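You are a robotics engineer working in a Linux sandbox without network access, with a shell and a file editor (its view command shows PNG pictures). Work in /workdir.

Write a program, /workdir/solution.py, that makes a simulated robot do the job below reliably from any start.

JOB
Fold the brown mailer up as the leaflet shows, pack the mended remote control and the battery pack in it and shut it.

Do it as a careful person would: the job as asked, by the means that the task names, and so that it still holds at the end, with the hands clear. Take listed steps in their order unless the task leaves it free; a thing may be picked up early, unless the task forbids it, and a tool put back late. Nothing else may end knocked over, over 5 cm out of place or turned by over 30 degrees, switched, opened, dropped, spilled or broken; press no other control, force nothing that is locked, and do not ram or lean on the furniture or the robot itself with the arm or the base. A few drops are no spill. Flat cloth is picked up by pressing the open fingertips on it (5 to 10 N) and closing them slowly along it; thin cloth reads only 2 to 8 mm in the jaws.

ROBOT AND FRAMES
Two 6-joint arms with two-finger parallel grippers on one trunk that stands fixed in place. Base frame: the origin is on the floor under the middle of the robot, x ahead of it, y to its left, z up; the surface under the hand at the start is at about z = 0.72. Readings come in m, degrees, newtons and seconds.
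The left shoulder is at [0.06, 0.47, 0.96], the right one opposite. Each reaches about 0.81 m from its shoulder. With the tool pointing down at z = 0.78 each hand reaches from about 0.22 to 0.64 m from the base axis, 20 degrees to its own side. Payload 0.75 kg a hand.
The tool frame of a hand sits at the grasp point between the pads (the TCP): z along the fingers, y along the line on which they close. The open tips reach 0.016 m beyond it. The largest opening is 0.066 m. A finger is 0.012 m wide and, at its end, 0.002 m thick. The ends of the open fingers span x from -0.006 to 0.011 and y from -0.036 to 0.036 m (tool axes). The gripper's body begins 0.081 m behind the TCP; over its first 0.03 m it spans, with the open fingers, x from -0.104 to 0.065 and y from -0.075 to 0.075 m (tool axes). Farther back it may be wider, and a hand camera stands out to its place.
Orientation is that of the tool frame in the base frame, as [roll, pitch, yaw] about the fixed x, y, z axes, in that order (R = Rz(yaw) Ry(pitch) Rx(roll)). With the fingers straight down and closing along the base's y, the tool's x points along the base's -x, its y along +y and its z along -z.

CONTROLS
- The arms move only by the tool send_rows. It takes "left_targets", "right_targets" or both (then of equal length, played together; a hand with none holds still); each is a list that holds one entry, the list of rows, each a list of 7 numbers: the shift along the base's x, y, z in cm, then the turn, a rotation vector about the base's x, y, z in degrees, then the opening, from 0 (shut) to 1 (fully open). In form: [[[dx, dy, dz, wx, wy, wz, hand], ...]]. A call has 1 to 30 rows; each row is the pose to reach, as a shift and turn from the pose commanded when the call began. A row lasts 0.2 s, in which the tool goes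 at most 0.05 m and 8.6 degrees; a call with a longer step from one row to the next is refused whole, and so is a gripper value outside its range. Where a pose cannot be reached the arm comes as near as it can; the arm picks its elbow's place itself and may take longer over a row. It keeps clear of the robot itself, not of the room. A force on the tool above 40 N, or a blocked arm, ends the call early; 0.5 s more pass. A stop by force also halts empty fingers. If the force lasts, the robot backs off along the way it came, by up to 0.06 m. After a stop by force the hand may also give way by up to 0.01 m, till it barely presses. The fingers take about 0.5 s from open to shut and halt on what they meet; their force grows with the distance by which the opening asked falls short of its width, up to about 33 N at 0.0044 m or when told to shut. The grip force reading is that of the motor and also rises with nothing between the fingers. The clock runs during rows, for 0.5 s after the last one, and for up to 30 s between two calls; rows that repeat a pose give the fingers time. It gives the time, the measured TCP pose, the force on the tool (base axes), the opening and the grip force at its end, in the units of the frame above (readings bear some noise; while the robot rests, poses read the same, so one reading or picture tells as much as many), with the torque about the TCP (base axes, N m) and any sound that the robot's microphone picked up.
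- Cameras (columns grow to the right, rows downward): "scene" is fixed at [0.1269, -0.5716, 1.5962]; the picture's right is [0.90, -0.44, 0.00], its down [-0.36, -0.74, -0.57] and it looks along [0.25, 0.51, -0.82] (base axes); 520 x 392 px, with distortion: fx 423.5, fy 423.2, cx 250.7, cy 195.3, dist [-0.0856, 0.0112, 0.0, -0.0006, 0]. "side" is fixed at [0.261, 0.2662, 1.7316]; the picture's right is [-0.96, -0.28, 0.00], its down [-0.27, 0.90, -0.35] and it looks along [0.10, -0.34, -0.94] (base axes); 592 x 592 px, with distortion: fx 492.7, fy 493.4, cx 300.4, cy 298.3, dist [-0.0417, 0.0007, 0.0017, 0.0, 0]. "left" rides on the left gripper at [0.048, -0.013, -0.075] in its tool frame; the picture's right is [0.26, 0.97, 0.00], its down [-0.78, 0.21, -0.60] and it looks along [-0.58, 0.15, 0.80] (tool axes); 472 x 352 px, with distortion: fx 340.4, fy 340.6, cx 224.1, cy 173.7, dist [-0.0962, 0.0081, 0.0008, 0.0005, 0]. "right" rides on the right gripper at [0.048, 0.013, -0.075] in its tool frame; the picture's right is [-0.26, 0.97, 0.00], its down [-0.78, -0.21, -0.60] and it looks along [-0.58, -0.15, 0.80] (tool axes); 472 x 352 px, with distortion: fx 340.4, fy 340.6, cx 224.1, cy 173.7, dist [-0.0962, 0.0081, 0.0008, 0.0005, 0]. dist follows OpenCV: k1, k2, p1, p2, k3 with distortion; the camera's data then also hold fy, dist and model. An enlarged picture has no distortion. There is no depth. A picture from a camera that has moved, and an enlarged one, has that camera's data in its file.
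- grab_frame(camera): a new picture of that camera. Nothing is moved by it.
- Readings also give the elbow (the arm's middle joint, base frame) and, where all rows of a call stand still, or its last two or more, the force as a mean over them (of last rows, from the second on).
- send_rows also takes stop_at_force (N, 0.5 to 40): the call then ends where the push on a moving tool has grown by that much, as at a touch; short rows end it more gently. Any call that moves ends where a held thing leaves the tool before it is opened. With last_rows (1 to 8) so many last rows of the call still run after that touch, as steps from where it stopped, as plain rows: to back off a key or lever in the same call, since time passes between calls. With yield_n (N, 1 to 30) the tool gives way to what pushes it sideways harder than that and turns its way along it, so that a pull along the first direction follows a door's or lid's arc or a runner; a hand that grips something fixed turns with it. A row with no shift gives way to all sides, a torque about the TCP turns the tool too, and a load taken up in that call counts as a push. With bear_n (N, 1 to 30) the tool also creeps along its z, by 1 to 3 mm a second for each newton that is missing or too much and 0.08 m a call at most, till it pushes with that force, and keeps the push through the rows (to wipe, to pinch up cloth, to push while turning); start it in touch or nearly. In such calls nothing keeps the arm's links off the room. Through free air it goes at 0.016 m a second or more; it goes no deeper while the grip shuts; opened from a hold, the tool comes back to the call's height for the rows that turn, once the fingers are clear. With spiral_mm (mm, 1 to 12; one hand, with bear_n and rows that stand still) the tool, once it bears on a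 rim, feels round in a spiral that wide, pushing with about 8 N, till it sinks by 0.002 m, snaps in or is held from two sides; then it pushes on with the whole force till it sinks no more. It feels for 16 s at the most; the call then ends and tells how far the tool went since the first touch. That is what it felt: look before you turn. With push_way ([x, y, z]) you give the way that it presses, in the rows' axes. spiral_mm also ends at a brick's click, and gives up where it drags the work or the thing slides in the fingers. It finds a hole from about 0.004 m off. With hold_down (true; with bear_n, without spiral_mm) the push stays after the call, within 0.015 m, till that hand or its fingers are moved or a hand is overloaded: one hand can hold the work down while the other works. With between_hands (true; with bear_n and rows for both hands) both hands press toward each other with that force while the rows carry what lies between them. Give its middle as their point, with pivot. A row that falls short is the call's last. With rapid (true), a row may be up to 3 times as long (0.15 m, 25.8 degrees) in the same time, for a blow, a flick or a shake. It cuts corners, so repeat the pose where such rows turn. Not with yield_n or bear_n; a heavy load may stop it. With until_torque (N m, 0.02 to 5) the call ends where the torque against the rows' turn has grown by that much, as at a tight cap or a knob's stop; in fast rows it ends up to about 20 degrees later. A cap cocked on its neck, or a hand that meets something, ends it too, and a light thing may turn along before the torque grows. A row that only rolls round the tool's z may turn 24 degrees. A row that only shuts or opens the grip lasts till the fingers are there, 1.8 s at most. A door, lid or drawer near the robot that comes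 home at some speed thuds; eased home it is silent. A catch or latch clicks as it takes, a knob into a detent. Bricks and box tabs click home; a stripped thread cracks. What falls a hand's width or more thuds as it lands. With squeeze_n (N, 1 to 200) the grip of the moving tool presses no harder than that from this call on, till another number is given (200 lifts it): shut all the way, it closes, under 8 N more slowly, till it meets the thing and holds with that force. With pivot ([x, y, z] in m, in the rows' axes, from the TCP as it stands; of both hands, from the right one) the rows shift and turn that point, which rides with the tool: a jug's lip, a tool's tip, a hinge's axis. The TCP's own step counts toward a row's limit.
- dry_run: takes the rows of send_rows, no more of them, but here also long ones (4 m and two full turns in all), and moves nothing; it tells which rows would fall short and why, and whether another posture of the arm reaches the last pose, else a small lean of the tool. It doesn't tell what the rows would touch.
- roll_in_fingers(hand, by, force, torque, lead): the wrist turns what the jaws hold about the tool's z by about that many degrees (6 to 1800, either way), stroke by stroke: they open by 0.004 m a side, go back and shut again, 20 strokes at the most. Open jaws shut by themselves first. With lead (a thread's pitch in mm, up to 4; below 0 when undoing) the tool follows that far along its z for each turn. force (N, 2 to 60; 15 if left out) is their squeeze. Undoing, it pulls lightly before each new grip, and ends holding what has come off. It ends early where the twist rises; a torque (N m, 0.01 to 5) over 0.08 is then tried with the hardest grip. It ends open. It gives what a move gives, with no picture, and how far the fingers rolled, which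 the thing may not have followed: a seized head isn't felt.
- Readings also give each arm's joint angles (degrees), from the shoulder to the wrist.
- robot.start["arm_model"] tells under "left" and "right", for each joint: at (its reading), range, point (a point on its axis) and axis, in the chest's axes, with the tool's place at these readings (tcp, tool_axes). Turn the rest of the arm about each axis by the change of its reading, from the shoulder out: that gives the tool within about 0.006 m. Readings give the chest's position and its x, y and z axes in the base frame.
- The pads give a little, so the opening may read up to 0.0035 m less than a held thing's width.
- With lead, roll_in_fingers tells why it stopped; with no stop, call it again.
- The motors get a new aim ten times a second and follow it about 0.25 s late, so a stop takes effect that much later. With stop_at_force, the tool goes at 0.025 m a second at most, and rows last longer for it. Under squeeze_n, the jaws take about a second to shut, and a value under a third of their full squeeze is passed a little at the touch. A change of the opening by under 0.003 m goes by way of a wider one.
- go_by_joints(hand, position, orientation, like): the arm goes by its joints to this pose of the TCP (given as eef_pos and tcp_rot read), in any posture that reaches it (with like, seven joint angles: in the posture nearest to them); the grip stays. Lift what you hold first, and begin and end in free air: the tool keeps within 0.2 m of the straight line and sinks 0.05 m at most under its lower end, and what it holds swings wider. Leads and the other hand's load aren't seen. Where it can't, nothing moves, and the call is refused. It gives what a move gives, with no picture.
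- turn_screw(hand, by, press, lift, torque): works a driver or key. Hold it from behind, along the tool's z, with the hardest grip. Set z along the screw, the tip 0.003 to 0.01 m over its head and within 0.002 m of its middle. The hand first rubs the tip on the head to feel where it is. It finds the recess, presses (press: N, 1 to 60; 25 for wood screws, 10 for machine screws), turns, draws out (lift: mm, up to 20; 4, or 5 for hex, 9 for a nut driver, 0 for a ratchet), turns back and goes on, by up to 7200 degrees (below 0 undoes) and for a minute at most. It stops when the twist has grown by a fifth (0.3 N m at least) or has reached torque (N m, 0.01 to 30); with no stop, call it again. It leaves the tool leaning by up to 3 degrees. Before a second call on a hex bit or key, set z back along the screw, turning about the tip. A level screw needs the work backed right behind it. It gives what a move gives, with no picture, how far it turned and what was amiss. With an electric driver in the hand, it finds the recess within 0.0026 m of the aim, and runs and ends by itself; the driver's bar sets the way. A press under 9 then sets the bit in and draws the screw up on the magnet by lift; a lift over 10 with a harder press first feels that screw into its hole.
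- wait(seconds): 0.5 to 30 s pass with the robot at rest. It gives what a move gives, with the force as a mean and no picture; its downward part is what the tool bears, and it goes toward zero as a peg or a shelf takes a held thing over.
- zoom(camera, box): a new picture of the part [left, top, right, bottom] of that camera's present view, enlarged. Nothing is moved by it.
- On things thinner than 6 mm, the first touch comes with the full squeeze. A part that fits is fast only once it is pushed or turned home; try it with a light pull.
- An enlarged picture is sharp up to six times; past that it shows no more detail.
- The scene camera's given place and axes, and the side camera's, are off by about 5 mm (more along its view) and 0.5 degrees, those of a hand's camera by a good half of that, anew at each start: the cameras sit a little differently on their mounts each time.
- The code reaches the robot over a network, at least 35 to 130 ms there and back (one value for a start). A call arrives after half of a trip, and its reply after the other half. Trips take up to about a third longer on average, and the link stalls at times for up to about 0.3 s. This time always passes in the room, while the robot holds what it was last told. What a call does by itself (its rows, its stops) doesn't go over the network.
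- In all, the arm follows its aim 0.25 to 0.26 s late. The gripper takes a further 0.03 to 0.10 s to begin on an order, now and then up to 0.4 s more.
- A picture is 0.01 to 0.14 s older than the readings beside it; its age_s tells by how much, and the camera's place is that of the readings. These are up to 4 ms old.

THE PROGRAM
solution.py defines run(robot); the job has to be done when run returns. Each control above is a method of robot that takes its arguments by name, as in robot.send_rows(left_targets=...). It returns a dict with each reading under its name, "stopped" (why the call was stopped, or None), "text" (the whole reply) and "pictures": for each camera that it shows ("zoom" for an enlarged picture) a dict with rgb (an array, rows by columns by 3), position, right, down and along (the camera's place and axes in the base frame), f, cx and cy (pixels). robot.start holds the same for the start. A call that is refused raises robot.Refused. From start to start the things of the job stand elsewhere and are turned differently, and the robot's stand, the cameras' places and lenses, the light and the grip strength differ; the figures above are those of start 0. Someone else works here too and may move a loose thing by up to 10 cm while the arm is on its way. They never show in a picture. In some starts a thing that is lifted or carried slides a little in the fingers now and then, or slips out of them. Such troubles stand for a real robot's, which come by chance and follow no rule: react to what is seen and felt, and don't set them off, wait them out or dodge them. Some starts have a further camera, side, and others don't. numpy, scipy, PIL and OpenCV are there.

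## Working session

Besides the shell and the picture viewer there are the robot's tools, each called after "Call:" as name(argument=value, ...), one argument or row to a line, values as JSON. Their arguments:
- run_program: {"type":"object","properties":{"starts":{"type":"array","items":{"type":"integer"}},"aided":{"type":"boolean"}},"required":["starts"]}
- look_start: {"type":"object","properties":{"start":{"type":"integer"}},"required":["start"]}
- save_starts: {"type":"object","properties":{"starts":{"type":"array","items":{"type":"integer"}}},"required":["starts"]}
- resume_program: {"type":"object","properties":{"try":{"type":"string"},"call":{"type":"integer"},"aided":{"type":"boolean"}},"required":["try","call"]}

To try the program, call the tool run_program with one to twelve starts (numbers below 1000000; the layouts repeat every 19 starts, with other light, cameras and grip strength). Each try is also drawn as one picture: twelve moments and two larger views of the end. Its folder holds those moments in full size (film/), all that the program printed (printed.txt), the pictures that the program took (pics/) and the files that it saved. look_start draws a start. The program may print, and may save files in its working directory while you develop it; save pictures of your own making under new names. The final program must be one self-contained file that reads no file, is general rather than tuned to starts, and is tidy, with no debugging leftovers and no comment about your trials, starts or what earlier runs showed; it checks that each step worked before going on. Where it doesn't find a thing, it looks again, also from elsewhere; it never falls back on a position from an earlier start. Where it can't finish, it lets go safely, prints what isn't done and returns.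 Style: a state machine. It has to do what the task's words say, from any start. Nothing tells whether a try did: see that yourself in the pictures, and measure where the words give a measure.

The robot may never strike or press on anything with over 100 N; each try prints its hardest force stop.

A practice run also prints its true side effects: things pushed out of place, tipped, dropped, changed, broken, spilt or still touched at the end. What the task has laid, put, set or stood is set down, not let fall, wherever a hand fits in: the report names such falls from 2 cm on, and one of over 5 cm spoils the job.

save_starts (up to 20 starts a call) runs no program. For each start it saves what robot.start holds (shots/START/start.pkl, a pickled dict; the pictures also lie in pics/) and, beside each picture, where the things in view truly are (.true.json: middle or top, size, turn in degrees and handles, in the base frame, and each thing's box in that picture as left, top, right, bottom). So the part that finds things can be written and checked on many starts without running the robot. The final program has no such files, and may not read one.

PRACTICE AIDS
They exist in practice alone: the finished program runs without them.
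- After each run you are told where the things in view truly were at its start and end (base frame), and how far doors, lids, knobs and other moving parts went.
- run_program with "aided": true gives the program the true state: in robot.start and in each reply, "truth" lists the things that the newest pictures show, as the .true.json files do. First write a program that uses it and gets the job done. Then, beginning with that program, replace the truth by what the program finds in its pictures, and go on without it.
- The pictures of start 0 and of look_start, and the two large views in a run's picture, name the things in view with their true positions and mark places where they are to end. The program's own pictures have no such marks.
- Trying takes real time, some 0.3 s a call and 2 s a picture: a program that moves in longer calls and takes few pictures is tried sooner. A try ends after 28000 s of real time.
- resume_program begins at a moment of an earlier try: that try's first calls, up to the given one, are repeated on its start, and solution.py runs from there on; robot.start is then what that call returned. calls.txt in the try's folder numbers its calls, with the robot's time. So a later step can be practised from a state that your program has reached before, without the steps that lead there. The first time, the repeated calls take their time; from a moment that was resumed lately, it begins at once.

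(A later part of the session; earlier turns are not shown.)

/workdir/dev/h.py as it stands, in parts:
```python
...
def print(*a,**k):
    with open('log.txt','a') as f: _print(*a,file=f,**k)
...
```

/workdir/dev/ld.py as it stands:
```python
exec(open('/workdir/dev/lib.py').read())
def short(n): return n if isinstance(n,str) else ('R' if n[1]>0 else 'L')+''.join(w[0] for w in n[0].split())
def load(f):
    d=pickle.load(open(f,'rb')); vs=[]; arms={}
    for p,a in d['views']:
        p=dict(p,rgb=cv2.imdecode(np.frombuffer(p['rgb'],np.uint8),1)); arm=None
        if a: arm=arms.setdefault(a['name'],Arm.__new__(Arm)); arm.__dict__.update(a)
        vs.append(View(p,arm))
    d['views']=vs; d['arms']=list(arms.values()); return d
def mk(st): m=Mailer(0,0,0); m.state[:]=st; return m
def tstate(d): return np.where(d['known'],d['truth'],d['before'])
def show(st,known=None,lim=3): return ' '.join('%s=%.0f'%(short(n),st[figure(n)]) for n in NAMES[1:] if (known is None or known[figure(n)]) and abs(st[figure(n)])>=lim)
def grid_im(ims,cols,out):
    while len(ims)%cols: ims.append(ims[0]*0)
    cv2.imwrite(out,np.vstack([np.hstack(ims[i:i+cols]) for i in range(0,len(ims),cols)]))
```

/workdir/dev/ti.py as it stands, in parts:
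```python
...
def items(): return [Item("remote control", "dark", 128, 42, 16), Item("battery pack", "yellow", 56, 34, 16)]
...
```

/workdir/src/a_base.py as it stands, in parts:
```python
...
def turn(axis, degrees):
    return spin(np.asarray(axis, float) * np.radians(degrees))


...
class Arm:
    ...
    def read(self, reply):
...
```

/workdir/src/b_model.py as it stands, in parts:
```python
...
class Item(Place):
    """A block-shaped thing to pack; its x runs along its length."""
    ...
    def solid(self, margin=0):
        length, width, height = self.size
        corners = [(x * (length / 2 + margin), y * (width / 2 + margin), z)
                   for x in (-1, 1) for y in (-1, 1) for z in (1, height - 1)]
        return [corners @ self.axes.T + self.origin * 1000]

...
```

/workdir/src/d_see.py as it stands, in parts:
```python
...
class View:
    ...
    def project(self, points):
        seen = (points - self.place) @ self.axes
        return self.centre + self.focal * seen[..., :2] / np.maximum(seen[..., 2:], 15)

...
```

View /workdir/view/it.png

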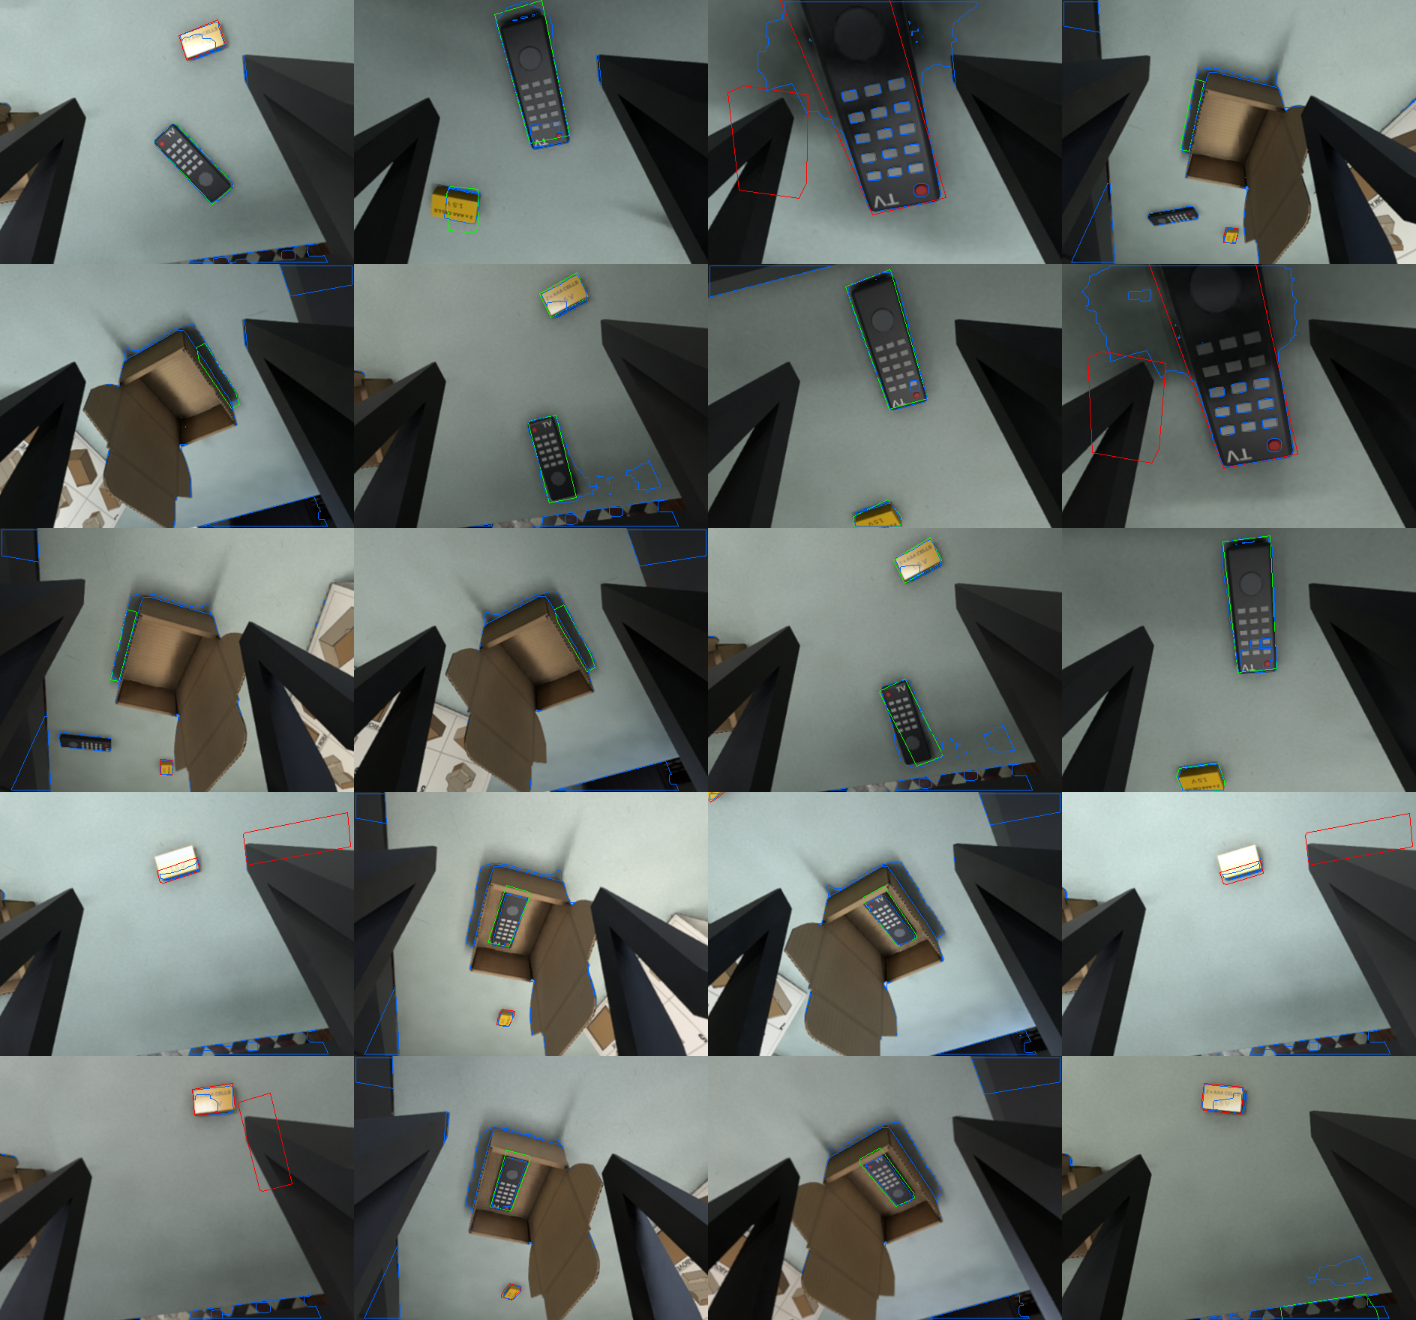

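```bash
cd /workdir; grep -l "roll_side" runs/*/log.txt | tail -8; grep -h -B1 -A1 "roll_side" $(grep -l "roll_side" runs/*/log.txt | tail -4) | cut -c1-200 | head -70
```

```text
runs/078_start0/log.txt
runs/078_start1/log.txt
runs/078_start2/log.txt
runs/078_start4/log.txt
look14 387s [371.2  13.8 -89.2] front=90 Ro=49 | err [0.4 2.2 0. ]  
     roll_side:1250 r miss [-0.7 -0.7 -1.5] F [ 3.7 -1.5  2.7] op 61.1 box [-0.1 -0.1 -0. ] Ro=90 Rt=92 Ri=11
     roll_side:1250 r miss [-2.   1.4  7.8] F [ 2.5 -0.4  6.4] op 10.8 box [0.6 0.9 0.3] Ro=90 Rt=69 Ri=108
     roll_side:1251 r miss [-0.8  2.   7.8] F [ 5.1 -1.8 10.8] op 8.4 box [1.5 0.9 0.1] Ro=90 Rt=74 Ri=106
   TEXT heard: click, click
     roll_side:1252 r miss [-0.6  1.4  3. ] F [-1.8  0.9  9.6] op 9.2 box [1.5 0.9 0.1] Ro=90 Rt=82 Ri=98
     roll_side:1253 r miss [-2.  -0.4 -2.6] F [-4.4  2.4 -1.8] op 33.3 box [ 1.3  0.8 -0. ] Ro=90 Rt=82 Ri=97
look15 414s [372.3  14.6 -89.1] Rfe=90 Ro=90 Rt=82 Ri=97 | err [-0.3 -0.1  0.1] Rfe=-5 
--
look16 441s [373.8   9.5 -89.6] Rbe=90 Lo=48 | err [ 0.  -2.3  0.2] Rbe=-4 
     roll_side:1250 l miss [ 1.2 -2.   0.5] F [ 2.5 -2.1  2.7] op 61.7 box [-0.1 -0.1  0.2] Lo=86 Lt=94 Li=8
   STOP stopped in row 21 (left hand): the held thing left the tool; the commanded 
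   TEXT heard: click, click
     roll_side:1250 l miss [-1.5  2.6  8.3] F [0.2 0.7 3.7] op 8.8 box [ 1.4 -1.5 -0.1] Lo=90 Lt=81 Li=99
     roll_side:1251 l miss [-1.9  3.3  8.8] F [0.7 0.  5.9] op 8.6 box [ 1.5 -1.9 -0.2] Lo=90 Lt=83 Li=98
     roll_side:1252 l miss [-1.9  3.2  6.2] F [-4.4  1.9  9.7] op 9.4 box [ 1.5 -1.9 -0.2] Lo=90 Lt=83 Li=98
     roll_side:1253 l miss [1.  1.  1.5] F [-4.3  3.  -1.4] op 33.5 box [ 1.  -1.5  0.2] Lo=90 Lt=83 Li=97
look17 470s [374.7   8.7 -89.4] Lfe=90 Lbe=90 Lo=90 Lt=83 Li=97 | err [-0.2 -0.1 -0. ] Lfe=-5 
--
look22 490s [370.3   8.9 -85. ] front=89 Ro=50 | err [ 0.   1.2 -0. ]  
     roll_side:1250 r miss [-2.  -1.5  1.5] F [ 3.5 -1.7  4.4] op 60.7 box [-0.4 -0.1 -0. ] Rbe=92 Ro=90 Rt=84 Ri=15
     roll_side:1250 r miss [-2.9  2.   8.2] F [1.6 0.2 6. ] op 11.5 box [0.2 1.3 0.3] Rbe=90 Ro=90 Rt=69 Ri=107
     roll_side:1251 r miss [-1.7  2.5  8.7] F [ 4.6 -2.7  6.4] op 8.5 box [0.5 1.6 0.5] Rbe=90 Ro=90 Rt=69 Ri=111
     roll_side:1252 r miss [-1.7  2.4  9.4] F [-1.9  1.3 16.7] op 8.6 box [0.5 1.6 0.5] Rbe=90 Ro=90 Rt=70 Ri=110
     roll_side:1253 r miss [-2.3 -0.5  1.6] F [-3.8  3.3 -1.7] op 33.2 box [0.3 1.6 0.4] Rbe=90 Ro=90 Rt=76 Ri=103
look23 516s [370.3  10.5 -84.6] back=85 Rfe=90 Ro=90 Rt=76 Ri=103 | err [-0.  -0.2 -0. ] Rfe=-5 Rt=5 Ri=-5 
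--
look24 542s [370.1   6.8 -85.2] Rbe=90 Lo=49 | err [ 1.2 -1.9  0.4] Rbe=-6 
     roll_side:1250 l miss [-0.9 -0.3 -0.9] F [ 4.  -1.5  3.2] op 60.7 box [-0.1  0.   0.2] Lfe=90 Lbe=90 Lo=90 Lt=88 Li=12
     roll_side:1250 l miss [-2.5  1.3  5.2] F [0.9 0.5 5.3] op 11.5 box [ 0.3 -0.9 -0.2] Lbe=90 Lo=90 Lt=69 Li=107
     roll_side:1251 l miss [-1.3  1.7  5.8] F [ 2.4 -0.5  8.5] op 8.4 box [ 0.3 -1.1 -0.1] Lbe=90 Lo=90 Lt=70 Li=110
   TEXT heard: click, click
     roll_side:1252 l miss [-1.2  1.3  3.4] F [-2.6  2.6  9.2] op 8.9 box [ 0.4 -1.2 -0.1] Lbe=90 Lo=90 Lt=80 Li=100
     roll_side:1253 l miss [-0.5 -0.4 -0. ] F [-3.9  2.2 -1.1] op 32.9 box [ 0.3 -1.1 -0.1] Lbe=90 Lo=90 Lt=80 Li=99
look25 567s [369.6   7.4 -85. ] Lfe=90 Lbe=90 Lo=90 Lt=80 Li=99 | err [-1.1 -0.  -0.2] Lfe=-5 Lbe=-7 
--
look15 396s [379.2  11.3 -88.4] front=90 Ro=49 | err [-0.2  1.3  0.1]  
     roll_side:1250 r miss [ 1.  -0.5 -1.4] F [ 3.4 -2.5  3.7] op 61.1 box [-0.2 -0.  -0. ] Rbe=91 Ro=90 Rt=90 Ri=13
   STOP stopped in row 21 (right hand): the held thing left the tool; the commanded
   TEXT heard: click, click
     roll_side:1250 r miss [-1.5  1.5  5.8] F [-0.9  2.8  1.3] op 10.0 box [0.7 0.8 0.2] Rbe=90 Ro=90 Rt=81 Ri=99
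     roll_side:1251 r miss [-1.5  1.6  6.1] F [-0.1  0.9  6.3] op 8.5 box [0.7 0.9 0.2] Rbe=90 Ro=90 Rt=82 Ri=99
     roll_side:1252 r miss [-1.2  1.6  6.5] F [-3.6  2.4 12.3] op 9.1 box [0.8 0.9 0.2] Rbe=90 Ro=90 Rt=82 Ri=99
     roll_side:1253 r miss [ 1.  -0.8 -1.5] F [-3.6  2.2 -1.4] op 32.9 box [ 0.5  0.4 -0.2] Rbe=90 Ro=90 Rt=82 Ri=98
look16 424s [379.1  10.7 -89. ] Rfe=90 Ro=90 Rt=82 Ri=98 | err [-1.2  0.6 -0.3] Rfe=-4 Rw=-4 
--
look17 449s [382.5   4.5 -89.7] Rbe=90 Lo=49 | err [-0.  -0.8 -0. ] Rbe=-5 
     roll_side:1250 l miss [ 2.  -1.1 -1.6] F [ 3.4 -1.7  3.4] op 60.8 box [-0.3  0.1  0.2] Lbe=90 Lo=90 Lt=91 Li=9
     roll_side:1250 l miss [-2.4  1.4  6.9] F [1.3 0.5 6.2] op 11.2 box [ 1.1 -1.8 -0.7] Lbe=90 Lo=90 Lt=69 Li=108
     roll_side:1251 l miss [-1.4  2.3  7.1] F [0.9 1.2 6.7] op 8.4 box [ 2.1 -1.9 -0.7] Lbe=90 Lo=90 Lt=74 Li=106
   TEXT heard: click, click
     roll_side:1252 l miss [-0.9  2.1  4.4] F [-2.7  1.7  9.4] op 9.4 box [ 2.1 -1.8 -0.7] Lbe=90 Lo=90 Lt=80 Li=100
     roll_side:1253 l miss [ 0.  -0.2 -0.5] F [-3.4  3.3 -1.2] op 33.1 box [ 2.5 -1.8 -0.5] Lbe=90 Lo=90 Lt=81 Li=99
look18 474s [384.3   4.  -89.7] Lfe=90 Lbe=90 Lo=90 Lt=81 Li=99 | err [-1.2  0.3 -0.1] Lfe=-5 Lbe=-8 
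--
look17 410s [383.4   2.1 -89.4] front=89 Ro=49 | err [-0.3  0.7 -0. ]  
     roll_side:1250 r miss [-1.  -1.4 -1.2] F [ 4.3 -1.9  3.7] op 60.9 box [-0.1 -0.3 -0.1] Rfe=90 Ro=90 Rt=89 Ri=13
     roll_side:1250 r miss [-1.1  1.3  6. ] F [ 3.8 -1.1  7.2] op 8.6 box [0.3 0.4 0.3] Ro=90 Rt=70 Ri=110
     roll_side:1251 r miss [-1.   1.2  6.6] F [ 4.2 -1.1  5.3] op 8.3 box [0.3 0.4 0.3] Ro=90 Rt=70 Ri=110
   TEXT heard: click, click
     roll_side:1252 r miss [-1.1  0.4  2.4] F [-2.2  1.7  8.4] op 8.9 box [0.3 0.4 0.3] Ro=90 Rt=81 Ri=100
     roll_side:1253 r miss [-0.3 -0.  -1.3] F [-3.8  1.7 -1.1] op 33.1 box [0.4 0.4 0.2] Ro=90 Rt=81 Ri=99
look18 436s [382.6   1.4 -89.5] Rfe=90 Rbe=90 Ro=90 Rt=81 Ri=99 | err [-0.3  0.2 -0.3] Rfe=-4 Rbe=-6 
--
look19 459s [386.1  -4.6 -91.1] Lo=49 | err [ 0.3 -1.1  0.3]  
     roll_side:1250 l miss [-0.4 -0.1 -1.8] F [ 4.4 -2.1  3.7] op 61.0 box [-0.3  0.1  0.2] Lfe=90 Lbe=90 Lo=90 Lt=92 Li=8
   STOP stopped in row 21 (left hand): the held thing left the tool; the commanded 
   TEXT heard: click, click
     roll_side:1250 l miss [-1.5  3.8  5.3] F [1.2 0.8 2.7] op 10.0 box [ 1.6 -0.7  0.2] Lbe=90 Lo=90 Lt=80 Li=99
     roll_side:1251 l miss [-1.1  3.9  5.8] F [ 2.1 -0.2  2.9] op 8.3 box [ 1.6 -0.9  0.2] Lbe=90 Lo=90 Lt=81 Li=100
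```

```bash
cd /workdir; for r in runs/078_start* runs/080_start*; do echo "== $r"; sed -n '/walls_upright (call/,/pack (call/p' $r/log.txt | grep -v "^--" | cut -c1-150 | head -9; done
```

```text
== runs/078_start0
look13 363s [369.7   6.6 -91. ] front=86 back=87 | err [-1.   0.  -0.6] Lw=-4 
     raise_side:1237 r miss [ 0.1 -1.3  0.2] F [ 2.8 -2.2  3.9] op 0.2 box [1.5 7.1 1.8] front=90 Rfe=90 Ro=90 Rt=78 Ri=10
     raise_side:1239 r miss [ 0.3  0.8 -0.4] F [-1.6  2.9 -1. ] op 0.2 box [1.6 7.2 1.9] Ro=49 Rt=44
look14 387s [371.2  13.8 -89.2] front=90 Ro=49 | err [0.4 2.2 0. ]  
     roll_side:1250 r miss [-0.7 -0.7 -1.5] F [ 3.7 -1.5  2.7] op 61.1 box [-0.1 -0.1 -0. ] Ro=90 Rt=92 Ri=11
     roll_side:1250 r miss [-2.   1.4  7.8] F [ 2.5 -0.4  6.4] op 10.8 box [0.6 0.9 0.3] Ro=90 Rt=69 Ri=108
     roll_side:1251 r miss [-0.8  2.   7.8] F [ 5.1 -1.8 10.8] op 8.4 box [1.5 0.9 0.1] Ro=90 Rt=74 Ri=106
   TEXT heard: click, click
     roll_side:1252 r miss [-0.6  1.4  3. ] F [-1.8  0.9  9.6] op 9.2 box [1.5 0.9 0.1] Ro=90 Rt=82 Ri=98
== runs/078_start1
look20 442s [375.8   2.8 -87.6] front=85 back=82 | err [-0.4 -0.1 -0.1]  
look21 467s [372.3   4.9 -86.4] front=85 back=82 | err [-0.5 -0.9  0.3]  
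     raise_side:1237 r miss [ 1.  -0.6  0.9] F [ 4.5 -3.1  5.5] op 0.0 box [-1.9  3.9  1.6] Rbe=94 Ro=90 Rt=74 Ri=15
     raise_side:1239 r miss [-0.2  1.2 -0.2] F [-1.5  3.8 -1.9] op 0.0 box [-2.2  4.   1.5] Ro=50 Rt=42
look22 490s [370.3   8.9 -85. ] front=89 Ro=50 | err [ 0.   1.2 -0. ]  
     roll_side:1250 r miss [-2.  -1.5  1.5] F [ 3.5 -1.7  4.4] op 60.7 box [-0.4 -0.1 -0. ] Rbe=92 Ro=90 Rt=84 Ri=15
     roll_side:1250 r miss [-2.9  2.   8.2] F [1.6 0.2 6. ] op 11.5 box [0.2 1.3 0.3] Rbe=90 Ro=90 Rt=69 Ri=107
     roll_side:1251 r miss [-1.7  2.5  8.7] F [ 4.6 -2.7  6.4] op 8.5 box [0.5 1.6 0.5] Rbe=90 Ro=90 Rt=69 Ri=111
     roll_side:1252 r miss [-1.7  2.4  9.4] F [-1.9  1.3 16.7] op 8.6 box [0.5 1.6 0.5] Rbe=90 Ro=90 Rt=70 Ri=110
== runs/078_start2
look14 372s [374.1   3.4 -89.6] front=87 back=86 | err [-0.4  0.6 -0.2]  
     raise_side:1237 r miss [-1.8 -1.2 -0.2] F [ 2.  -1.1  3.7] op 0.3 box [5.1 7.9 1.1] Rfe=90 Rbe=89 Ro=89 Rt=80 Ri=11
     raise_side:1239 r miss [-0.5 -0.2 -0.6] F [-1.2  1.8 -1.9] op 0.3 box [5.1 7.9 1.2] Ro=49 Rt=45
look15 396s [379.2  11.3 -88.4] front=90 Ro=49 | err [-0.2  1.3  0.1]  
     roll_side:1250 r miss [ 1.  -0.5 -1.4] F [ 3.4 -2.5  3.7] op 61.1 box [-0.2 -0.  -0. ] Rbe=91 Ro=90 Rt=90 Ri=13
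   STOP stopped in row 21 (right hand): the held thing left the tool; the commanded
   TEXT heard: click, click
     roll_side:1250 r miss [-1.5  1.5  5.8] F [-0.9  2.8  1.3] op 10.0 box [0.7 0.8 0.2] Rbe=90 Ro=90 Rt=81 Ri=99
     roll_side:1251 r miss [-1.5  1.6  6.1] F [-0.1  0.9  6.3] op 8.5 box [0.7 0.9 0.2] Rbe=90 Ro=90 Rt=82 Ri=99
== runs/078_start4
look16 386s [381.   -0.3 -90.5] front=85 back=86 | err [-0.7 -0.1 -0.4]  
     raise_side:1237 r miss [ 1.8 -0.4 -0.6] F [ 3.7 -1.5  4.4] op 0.1 box [2.4 2.6 1.2] Rfe=90 Ro=90 Rt=80 Ri=9
     raise_side:1239 r miss [ 1.7 -0.5 -0.7] F [-1.3  2.  -1.9] op 0.1 box [2.5 2.5 1.1] Ro=50 Rt=45
look17 410s [383.4   2.1 -89.4] front=89 Ro=49 | err [-0.3  0.7 -0. ]  
     roll_side:1250 r miss [-1.  -1.4 -1.2] F [ 4.3 -1.9  3.7] op 60.9 box [-0.1 -0.3 -0.1] Rfe=90 Ro=90 Rt=89 Ri=13
     roll_side:1250 r miss [-1.1  1.3  6. ] F [ 3.8 -1.1  7.2] op 8.6 box [0.3 0.4 0.3] Ro=90 Rt=70 Ri=110
     roll_side:1251 r miss [-1.   1.2  6.6] F [ 4.2 -1.1  5.3] op 8.3 box [0.3 0.4 0.3] Ro=90 Rt=70 Ri=110
   TEXT heard: click, click
     roll_side:1252 r miss [-1.1  0.4  2.4] F [-2.2  1.7  8.4] op 8.9 box [0.3 0.4 0.3] Ro=90 Rt=81 Ri=100
== runs/080_start10
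look15 455s [378.8   0.9 -91.2] front=87 back=85 | err [-0.3 -0.1  0. ] Rw=-4 Rt=-4 Lw=-4 Lt=-4 q0.96 
look16 485s [379.5   7.9 -89.9] front=90 back=83 Ro=47 | err [0.8 1.1 0. ] Lw=-5 Lt=-4 q0.88 
   STOP stopped in row 21 (right hand): the held thing left the tool; the commanded
   TEXT heard: click, click
look17 518s [380.7   8.3 -90.6] back=86 Rfe=90 Ro=90 Rt=81 Ri=98 | err [-0.5  0.   0.2] Rfe=-5 Lt=-4 q0.94 
look18 546s [382.2   1.9 -91.6] Rbe=90 Lo=48 | err [-0.6 -1.9  0.2] Rfe=-5 Rbe=-4 q0.81 
   STOP stopped in row 21 (left hand): the held thing left the tool; the commanded 
   TEXT heard: click, click
look19 578s [381.4   1.6 -90.5] Lfe=90 Lbe=90 Lo=90 Lt=82 Li=97 | err [0.3 0.2 0.1] Rfe=-5 Lfe=-5 Lbe=-5 q0.96 
== runs/080_start15
look21 643s [375.3   1.3 -92.6] front=83 back=84 | err [-0.5 -0.2  0.1] Rt=-5 Lt=-8 q0.98 
look22 666s [376.3   1.9 -92.8] front=83 back=84 | err [-0.8  0.   0. ] Rt=-5 Lt=-8 q0.98 
look23 697s [374.9   9.2 -92.2] front=89 Ro=50 | err [0.3 0.9 0.1] Lt=-7 Li=4 q0.88 
   STOP stopped in row 21 (right hand): the held thing left the tool; the commanded
look24 733s [374.1   9.3 -92.8] back=85 Ro=90 Rt=80 Ri=99 | err [0.  0.1 0.2] Lt=-7 Li=4 q0.98 
     press_side:1391 r miss [10.5 10.8  2.7] F [ 2.   2.2 19.5] op 40.0 box [ 0.2 -2.9 -0.6] 
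     press_side:1393 r miss [-0.3 -1.9 -1.5] F [ 0.4 -0.1 -2.1] op 40.0 box [-0.8  0.   0.1] 
look25 747s [373.3   9.3 -92.6] Ro=90 Rt=80 Ri=99 | err [-0.   0.1  0.2] Lt=-7 Li=4 q0.98 
     press_side:1391 r miss [ 9.9 12.4  1.7] F [ 2.1  3.7 21.1] op 40.2 box [ 2.5 -2.8 -0.9] 
== runs/080_start3
look20 611s [382.    5.6 -90.6] front=85 back=85 | err [-0.7  0.2 -0. ] Rt=-7 Lw=-4 q0.98 
look21 643s [380.4   9.1 -89.3] front=90 Rbe=86 Ro=50 | err [-0.   0.8 -0. ] Lw=-4 q0.85 
   TEXT heard: click, click
look22 677s [381.    9.7 -89.2] Rfe=90 Ro=90 Rt=82 | err [-0.7  0.2 -0.2] Rfe=-4 Lt=-4 q0.96 
look23 707s [385.8   3.1 -90.5] Rbe=90 Ri=98 Lo=49 | err [-0.1 -1.7  0.2] Rfe=-4 q0.83 
   STOP stopped in row 21 (left hand): the held thing left the tool; the commanded 
   TEXT heard: click, click
look24 741s [386.7   2.2 -90.1] Lbe=90 Lo=90 Lt=81 Li=98 | err [-0.6  0.4  0.1] Rfe=-4 Lbe=-5 q0.99 
== runs/080_start5
look21 575s [379.4  -0.5 -91.1] front=85 back=84 | err [-0.4  0.6 -0.1] Rt=-5 Lw=-4 Lt=-4 q0.98 
look22 606s [378.4   5.  -89.7] front=89 Rbe=88 Ro=50 | err [0.5 1.3 0.1] Lw=-4 Lt=-4 q0.89 
   TEXT heard: click, click
look23 637s [378.8   5.9 -89.7] Rfe=90 Ro=90 Rt=81 Ri=98 | err [-0.2  0.7  0. ] Rfe=-4 Lt=-4 q0.97 
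look24 665s [381.5  -0.5 -90.1] Lfe=85 Lo=47 | err [0.3 0.4 0.1] Rfe=-4 q0.82 
   TEXT heard: click, click
look25 698s [382.9  -2.  -90.4] Lfe=90 Lbe=90 Lo=90 Lt=80 Li=99 | err [-0.   0.6 -0. ] Rfe=-4 Lfe=-7 Lbe=-4 q0.98 
== runs/080_start6
look17 510s [376.    3.8 -91.1] front=85 back=84 | err [-0.4 -0.1  0. ] Rt=-4 Lw=-4 q0.97 
look18 542s [377.7  10.  -90.2] front=89 Rbe=86 Ro=50 | err [0.4 0.5 0.2]  q0.81 
   TEXT heard: click, click
look19 574s [378.4  10.7 -90. ] Rfe=90 Ro=90 Rt=80 | err [ 0.3 -0.1  0.1] Rfe=-4 q0.98 
look20 602s [383.7   6.3 -90.8] Rbe=90 Ri=99 Lo=50 | err [ 0.2 -0.5  0.3] Rfe=-4 q0.81 
look21 632s [384.2   6.5 -90.4] Lo=52 Lt=54 Li=61 | err [-0.1  0.9  0.2] Rfe=-4 Lt=-18 Li=18 q0.92 
look22 677s [380.9   4.2 -89.1] Lo=13 Lt=76 Li=18 | err [-0.3 -0.3  0. ] Rfe=-4 Lo=5 Lt=-57 Li=58 q0.98 
look23 715s [382.6   3.7 -88.5] Lo=24 | err [-1.8 -1.3 -0.6] Rfe=-4 Rw=-5 q0.79 
look24 726s [382.2   3.6 -88.6] Lo=24 Lt=76 Li=18 | err [-0.7 -0.1 -0.1] Rfe=-4 Lt=-54 Li=56 q0.95 
== runs/080_start7
look21 580s [377.7   2.9 -92.3] front=85 back=84 | err [-0.3  0.3 -0.1] Rt=-5 Lw=-4 q0.97 
look22 612s [377.3   6.9 -91.5] front=90 Rbe=84 Ro=50 | err [ 0.7  1.3 -0. ] Lw=-4 q0.90 
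   TEXT heard: click, click
look23 645s [378.2   7.3 -91. ] Rfe=90 Ro=90 Rt=80 Ri=99 | err [ 0.2  0.2 -0.2] Rfe=-5 q0.97 
look24 673s [385.6   4.5 -91.9] Rbe=90 Lo=50 | err [ 0.2 -0.2  0.3] Rfe=-5 Rbe=-4 q0.75 
   TEXT heard: click, click
look25 704s [386.4   3.8 -92.1] Lfe=90 Lbe=90 Lo=90 Lt=80 Li=99 | err [0.  0.6 0.1] Rfe=-5 Lfe=-5 Lbe=-5 q0.95 
== runs/080_start8
look17 520s [375.8   1.9 -90.4] front=86 back=85 | err [-0.1  0.1  0. ] Rw=-4 Rt=-4 Lw=-5 Lt=-4 q0.97 
look18 551s [379.1   4.9 -88.9] front=89 Rbe=87 Ro=50 | err [ 0.5  0.2 -0.2] Lw=-4 Li=4 q0.88 
look19 584s [379.1   3.7 -89.5] front=86 Ro=52 Rt=53 Ri=56 | err [0.3 1.  0.1] Rt=-37 Ri=39 Lw=-5 Li=4 q0.96 
   STOP stopped in row 7 (right hand): the force on the tool passed its limit at 40
side walls: stopped in row 7 (right hand): the force on the tool passed its limit at 40 N (the readings are from after the stop); the commanded pose i
look20 626s [388.7  19.4 -86.2] Rt=76 Ri=6 | err [-0.1 -0.8 -0.2] Rw=-4 Rt=-75 Ri=80 Lw=-4 Lt=-10 Li=14 q0.95 
look21 690s [388.5  23.2 -86.3] Rt=76 Ri=8 | err [ 0.3 -0.2 -0. ] flap=-4 Rw=-4 Rt=-60 Ri=71 Lw=-5 Lt=-10 Li=13 q0.96 
     tow:1190 r miss [ 1.5  0.2 -2. ] F [-2.   1.6  0. ] op 2.7 box [-0.7 -0.2 -0.2] Rt=76 Ri=8
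     tow:1196 r miss [-0.6 -0.2 -1.9] F [-3.8  2.5 -0.1] op 2.7 box [-1.9  2.7  0.5] Rt=76 Ri=8
== runs/080_start9
look22 628s [379.1  -0.8 -91.7] front=85 back=85 | err [-1.3  0.1 -0.2] Rw=-5 Rt=-4 Lw=77 q0.86 
look23 659s [380.1   5.4 -90.4] front=88 Rbe=87 Ro=49 | err [-0.2  0.8 -0.1] Lw=77 q0.79 
   STOP stopped in row 21 (right hand): the held thing left the tool; the commanded
   TEXT heard: click, click
look24 693s [378.6   5.2 -91.7] Rfe=90 Ro=90 Rt=81 Ri=98 | err [-0.2  0.4  0.2] Rw=-4 Lw=78 q0.85 
look25 722s [382.5   1.5 -92. ] Rbe=90 Lo=48 | err [-0.2 -1.3  0.2]  q0.65 NOT OK
look26 722s [382.5   1.5 -92. ]  | err [-2.   0.7  0.2] Lbe=-7 q0.73 
   TEXT heard: click, click
look27 783s [383.7   0.1 -92.4] Lbe=90 Lo=90 Lt=80 Li=99 | err [-0.2 -0.1  0.1] Lbe=-14 q0.94 
```

```bash
cd /workdir; cat dev/lib.py; cat > dev/hi.py <<'E'
exec(open('/workdir/dev/ld.py').read())
def to_mine(g,x,y,yaw): p=turn(Z,g[2])[:2,:2]@[x-330,y]+[330,0]+g[:2]; return np.r_[p,yaw+g[2]]
def msk(v,it,m):
    k=np.zeros(v.free.shape,np.uint8); cv2.fillConvexPoly(k,cv2.convexHull(v.project(it.solid(m)[0]).astype(np.int32)),1); return (k>0)&(v.free>0)
np.set_printoptions(precision=2)
for f in sorted(sum([glob.glob('runs/'+g) for g in sys.argv[1:]],[])):
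    d=load(f)
    if len(d['views'])>1: continue
    v=d['views'][0]; g=v.rgb[...,1].astype(float)+4; med=np.median(g[(v.table>0)&(g>0.55*np.percentile(g[v.free>0],90))])
    for it in (Item("remote control", "dark", 128, 42, 16), Item("battery pack", "yellow", 56, 34, 16)):
        if it.name!=d['item']: continue
        t=[x for n,x in d['T'].items() if it.name in n][0]; it.state[:]=to_mine(d['gauge'],*np.array(t['centre'][:2])*1000,t['yaw']+90*(it.colour=='dark'))
        i=msk(v,it,-3); o=msk(v,it,10)&~msk(v,it,3)
        if i.sum()>50: print(f[5:-4],it.name[:3],'med %.0f'%med,'in',np.percentile(g[i]/med,[10,30,50,70,85]),'ring',np.percentile(g[o]/med,[5,25,50,95]),'tab99 %.2f'%(np.percentile(g[v.table>0],97)/med),'rgb',np.percentile(v.rgb[i],80,axis=0))
E
python3 dev/hi.py '078_start*/item*.pkl' '080_start7/item*.pkl' '080_start10/item2[0-2].pkl' '080_start15/item29.pkl' '080_start15/item3[0134].pkl' '080_start3/item2[5-7].pkl' '080_start3/item30.pkl' '080_start5/item2[678].pkl' '080_start5/item31.pkl' '080_start9/item2[89].pkl' '080_start9/item3[03].pkl' | cut -c1-170
```

```text
import glob,pickle,json,time,sys,os
for f in sorted(glob.glob('/workdir/src/[a-y]_*.py')): exec(compile(open(f).read(),f,'exec'))
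sys.path.insert(0,'/workdir/dev'); from mont import mont
np.set_printoptions(precision=1,suppress=True,linewidth=190)
def overlay(v,m,scale=2):
    im=cv2.resize(v.rgb[...,::-1].copy(),None,fx=scale,fy=scale,interpolation=cv2.INTER_CUBIC)
    im=np.clip(255*(im/255.)**0.75,0,255).astype(np.uint8)
    pts,panel,tg,nr,w=v.matches(m.frames(),2); px=v.project(pts)
    for p,t,ww in zip(px,tg,w):
        ok=ww>0 and np.linalg.norm(p-t)<1.5
        cv2.circle(im,tuple(np.round((p+0.5)*scale-0.5).astype(int).tolist()),1,((0,255,0) if ww>0.5 else (255,255,0)) if ok else (0,0,255),-1)
    return im
078_start0/item18 rem med 158 in [0.27 0.32 0.41 0.49 0.65] ring [0.63 0.75 0.81 1.  ] tab99 1.16 rgb [88. 83. 80.]
078_start0/item19 rem med 158 in [0.39 0.44 0.48 0.53 0.56] ring [0.69 0.75 0.79 1.07] tab99 1.22 rgb [84. 82. 80.]
078_start0/item20 rem med 155 in [0.25 0.29 0.35 0.43 0.55] ring [0.65 0.68 0.74 0.97] tab99 1.15 rgb [72. 69. 69.]
078_start0/item21 rem med 149 in [0.32 0.4  0.46 0.52 0.56] ring [0.52 0.75 0.83 1.06] tab99 1.14 rgb [79. 77. 76.]
078_start0/item23 bat med 171 in [0.65 1.08 1.16 1.18 1.2 ] ring [0.66 0.88 0.94 1.03] tab99 1.16 rgb [242. 200. 102.]
078_start0/item24 bat med 152 in [0.64 0.78 0.86 0.91 1.  ] ring [0.56 0.67 0.89 1.12] tab99 1.29 rgb [182. 142.  54.]
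078_start1/item26 rem med 159 in [0.28 0.36 0.44 0.52 0.63] ring [0.64 0.72 0.78 1.02] tab99 1.23 rgb [88. 85. 82.]
078_start1/item27 rem med 152 in [0.37 0.47 0.53 0.55 0.59] ring [0.72 0.78 0.82 1.04] tab99 1.10 rgb [83. 83. 80.]
078_start1/item29 bat med 169 in [1.02 1.24 1.27 1.31 1.36] ring [0.69 0.91 0.98 1.15] tab99 1.22 rgb [255. 222. 132.]
078_start1/item30 bat med 150 in [0.59 0.69 0.77 0.86 0.98] ring [0.47 0.6  0.78 1.12] tab99 1.31 rgb [175. 136.  44.]
078_start2/item19 rem med 155 in [0.23 0.26 0.32 0.39 0.51] ring [0.53 0.63 0.71 0.92] tab99 1.20 rgb [63. 67. 70.]
078_start2/item20 rem med 139 in [0.35 0.4  0.45 0.5  0.54] ring [0.68 0.73 0.78 1.02] tab99 1.15 rgb [66. 69. 71.]
078_start2/item22 bat med 151 in [0.91 1.19 1.2  1.22 1.23] ring [0.71 0.85 0.92 1.07] tab99 1.21 rgb [217. 182.  89.]
078_start2/item23 bat med 140 in [0.66 0.77 0.84 0.92 1.01] ring [0.53 0.66 0.76 1.07] tab99 1.19 rgb [164. 133.  48.]
078_start4/item21 rem med 131 in [0.38 0.46 0.53 0.6  0.74] ring [0.63 0.82 0.91 1.05] tab99 1.17 rgb [88. 79. 79.]
078_start4/item22 rem med 142 in [0.23 0.36 0.42 0.49 0.58] ring [0.46 0.73 0.87 1.06] tab99 1.14 rgb [77. 73. 74.]
078_start4/item25 bat med 135 in [0.66 0.76 0.84 0.94 1.04] ring [0.53 0.67 0.78 1.07] tab99 1.22 rgb [175. 131.  49.]
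080_start10/item20 rem med 172 in [0.28 0.34 0.41 0.48 0.63] ring [0.67 0.74 0.83 1.02] tab99 1.16 rgb [84. 87. 91.]
080_start10/item21 rem med 134 in [0.31 0.42 0.51 0.57 0.63] ring [0.53 0.66 0.75 1.07] tab99 1.22 rgb [78. 80. 81.]
080_start10/item22 rem med 135 in [0.17 0.24 0.31 0.47 0.56] ring [0.36 0.5  0.8  1.05] tab99 1.30 rgb [64. 66. 67.]
080_start15/item29 rem med 133 in [0.18 0.23 0.29 0.37 0.51] ring [0.49 0.61 0.67 0.93] tab99 1.18 rgb [54. 52. 52.]
080_start15/item30 rem med 133 in [0.35 0.41 0.47 0.53 0.61] ring [0.65 0.71 0.76 1.06] tab99 1.21 rgb [75. 74. 73.]
080_start15/item31 rem med 120 in [0.16 0.2  0.3  0.45 0.53] ring [0.44 0.53 0.84 1.08] tab99 1.29 rgb [55. 55. 54.]
080_start15/item33 rem med 144 in [0.18 0.23 0.3  0.37 0.52] ring [0.48 0.6  0.67 0.92] tab99 1.18 rgb [59. 56. 56.]
080_start15/item34 rem med 132 in [0.37 0.42 0.5  0.57 0.64] ring [0.64 0.7  0.75 1.08] tab99 1.24 rgb [79. 78. 77.]
080_start3/item25 rem med 192 in [0.31 0.37 0.44 0.51 0.67] ring [0.61 0.77 0.85 0.99] tab99 1.15 rgb [103. 102. 107.]
080_start3/item26 rem med 198 in [0.34 0.44 0.5  0.56 0.62] ring [0.62 0.71 0.86 1.04] tab99 1.20 rgb [110. 114. 118.]
080_start3/item27 rem med 153 in [0.22 0.26 0.34 0.5  0.6 ] ring [0.56 0.75 0.86 1.24] tab99 1.29 rgb [80. 84. 88.]
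080_start3/item30 bat med 188 in [1.3  1.33 1.36 1.36 1.36] ring [0.69 0.91 0.98 1.07] tab99 1.14 rgb [250. 252. 253.]
080_start5/item26 rem med 156 in [0.28 0.35 0.42 0.49 0.67] ring [0.62 0.71 0.78 1.  ] tab99 1.19 rgb [87. 81. 82.]
080_start5/item27 rem med 139 in [0.35 0.44 0.47 0.52 0.6 ] ring [0.6  0.73 0.79 1.05] tab99 1.17 rgb [77. 76. 79.]
080_start5/item28 rem med 111 in [0.22 0.26 0.36 0.43 0.58] ring [0.6  0.68 0.81 1.19] tab99 1.34 rgb [54. 51. 52.]
080_start5/item31 bat med 144 in [1.13 1.22 1.3  1.48 1.65] ring [0.74 0.88 0.97 1.06] tab99 1.19 rgb [242. 226. 197.]
080_start7/item26 rem med 145 in [0.2  0.26 0.34 0.41 0.56] ring [0.52 0.61 0.7  0.93] tab99 1.15 rgb [63. 63. 64.]
080_start7/item27 rem med 145 in [0.35 0.4  0.45 0.52 0.57] ring [0.61 0.69 0.75 1.03] tab99 1.16 rgb [73. 74. 75.]
080_start7/item28 rem med 107 in [0.2  0.22 0.32 0.41 0.57] ring [0.47 0.62 0.81 1.14] tab99 1.24 rgb [48. 47. 46.]
080_start7/item31 bat med 138 in [1.03 1.13 1.18 1.22 1.28] ring [0.69 0.86 0.93 1.04] tab99 1.16 rgb [198. 169. 103.]
080_start7/item32 bat med 122 in [0.7  0.89 0.91 0.95 0.98] ring [0.61 0.74 0.8  0.98] tab99 1.16 rgb [144. 114.  21.]
080_start7/item33 bat med 124 in [0.68 0.77 0.92 1.02 1.08] ring [0.6  0.74 0.89 1.16] tab99 1.27 rgb [159. 126.  41.]
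080_start9/item28 rem med 146 in [0.26 0.31 0.37 0.43 0.58] ring [0.58 0.7  0.78 0.95] tab99 1.21 rgb [67. 68. 68.]
080_start9/item29 rem med 128 in [0.34 0.43 0.48 0.55 0.61] ring [0.61 0.69 0.84 1.05] tab99 1.14 rgb [71. 71. 70.]
080_start9/item30 rem med 108 in [0.19 0.25 0.32 0.46 0.58] ring [0.53 0.73 0.84 1.25] tab99 1.30 rgb [55. 57. 56.]
080_start9/item33 bat med 133 in [1.28 1.36 1.44 1.51 1.62] ring [0.8  0.92 1.01 1.11] tab99 1.21 rgb [221. 205. 164.]
```

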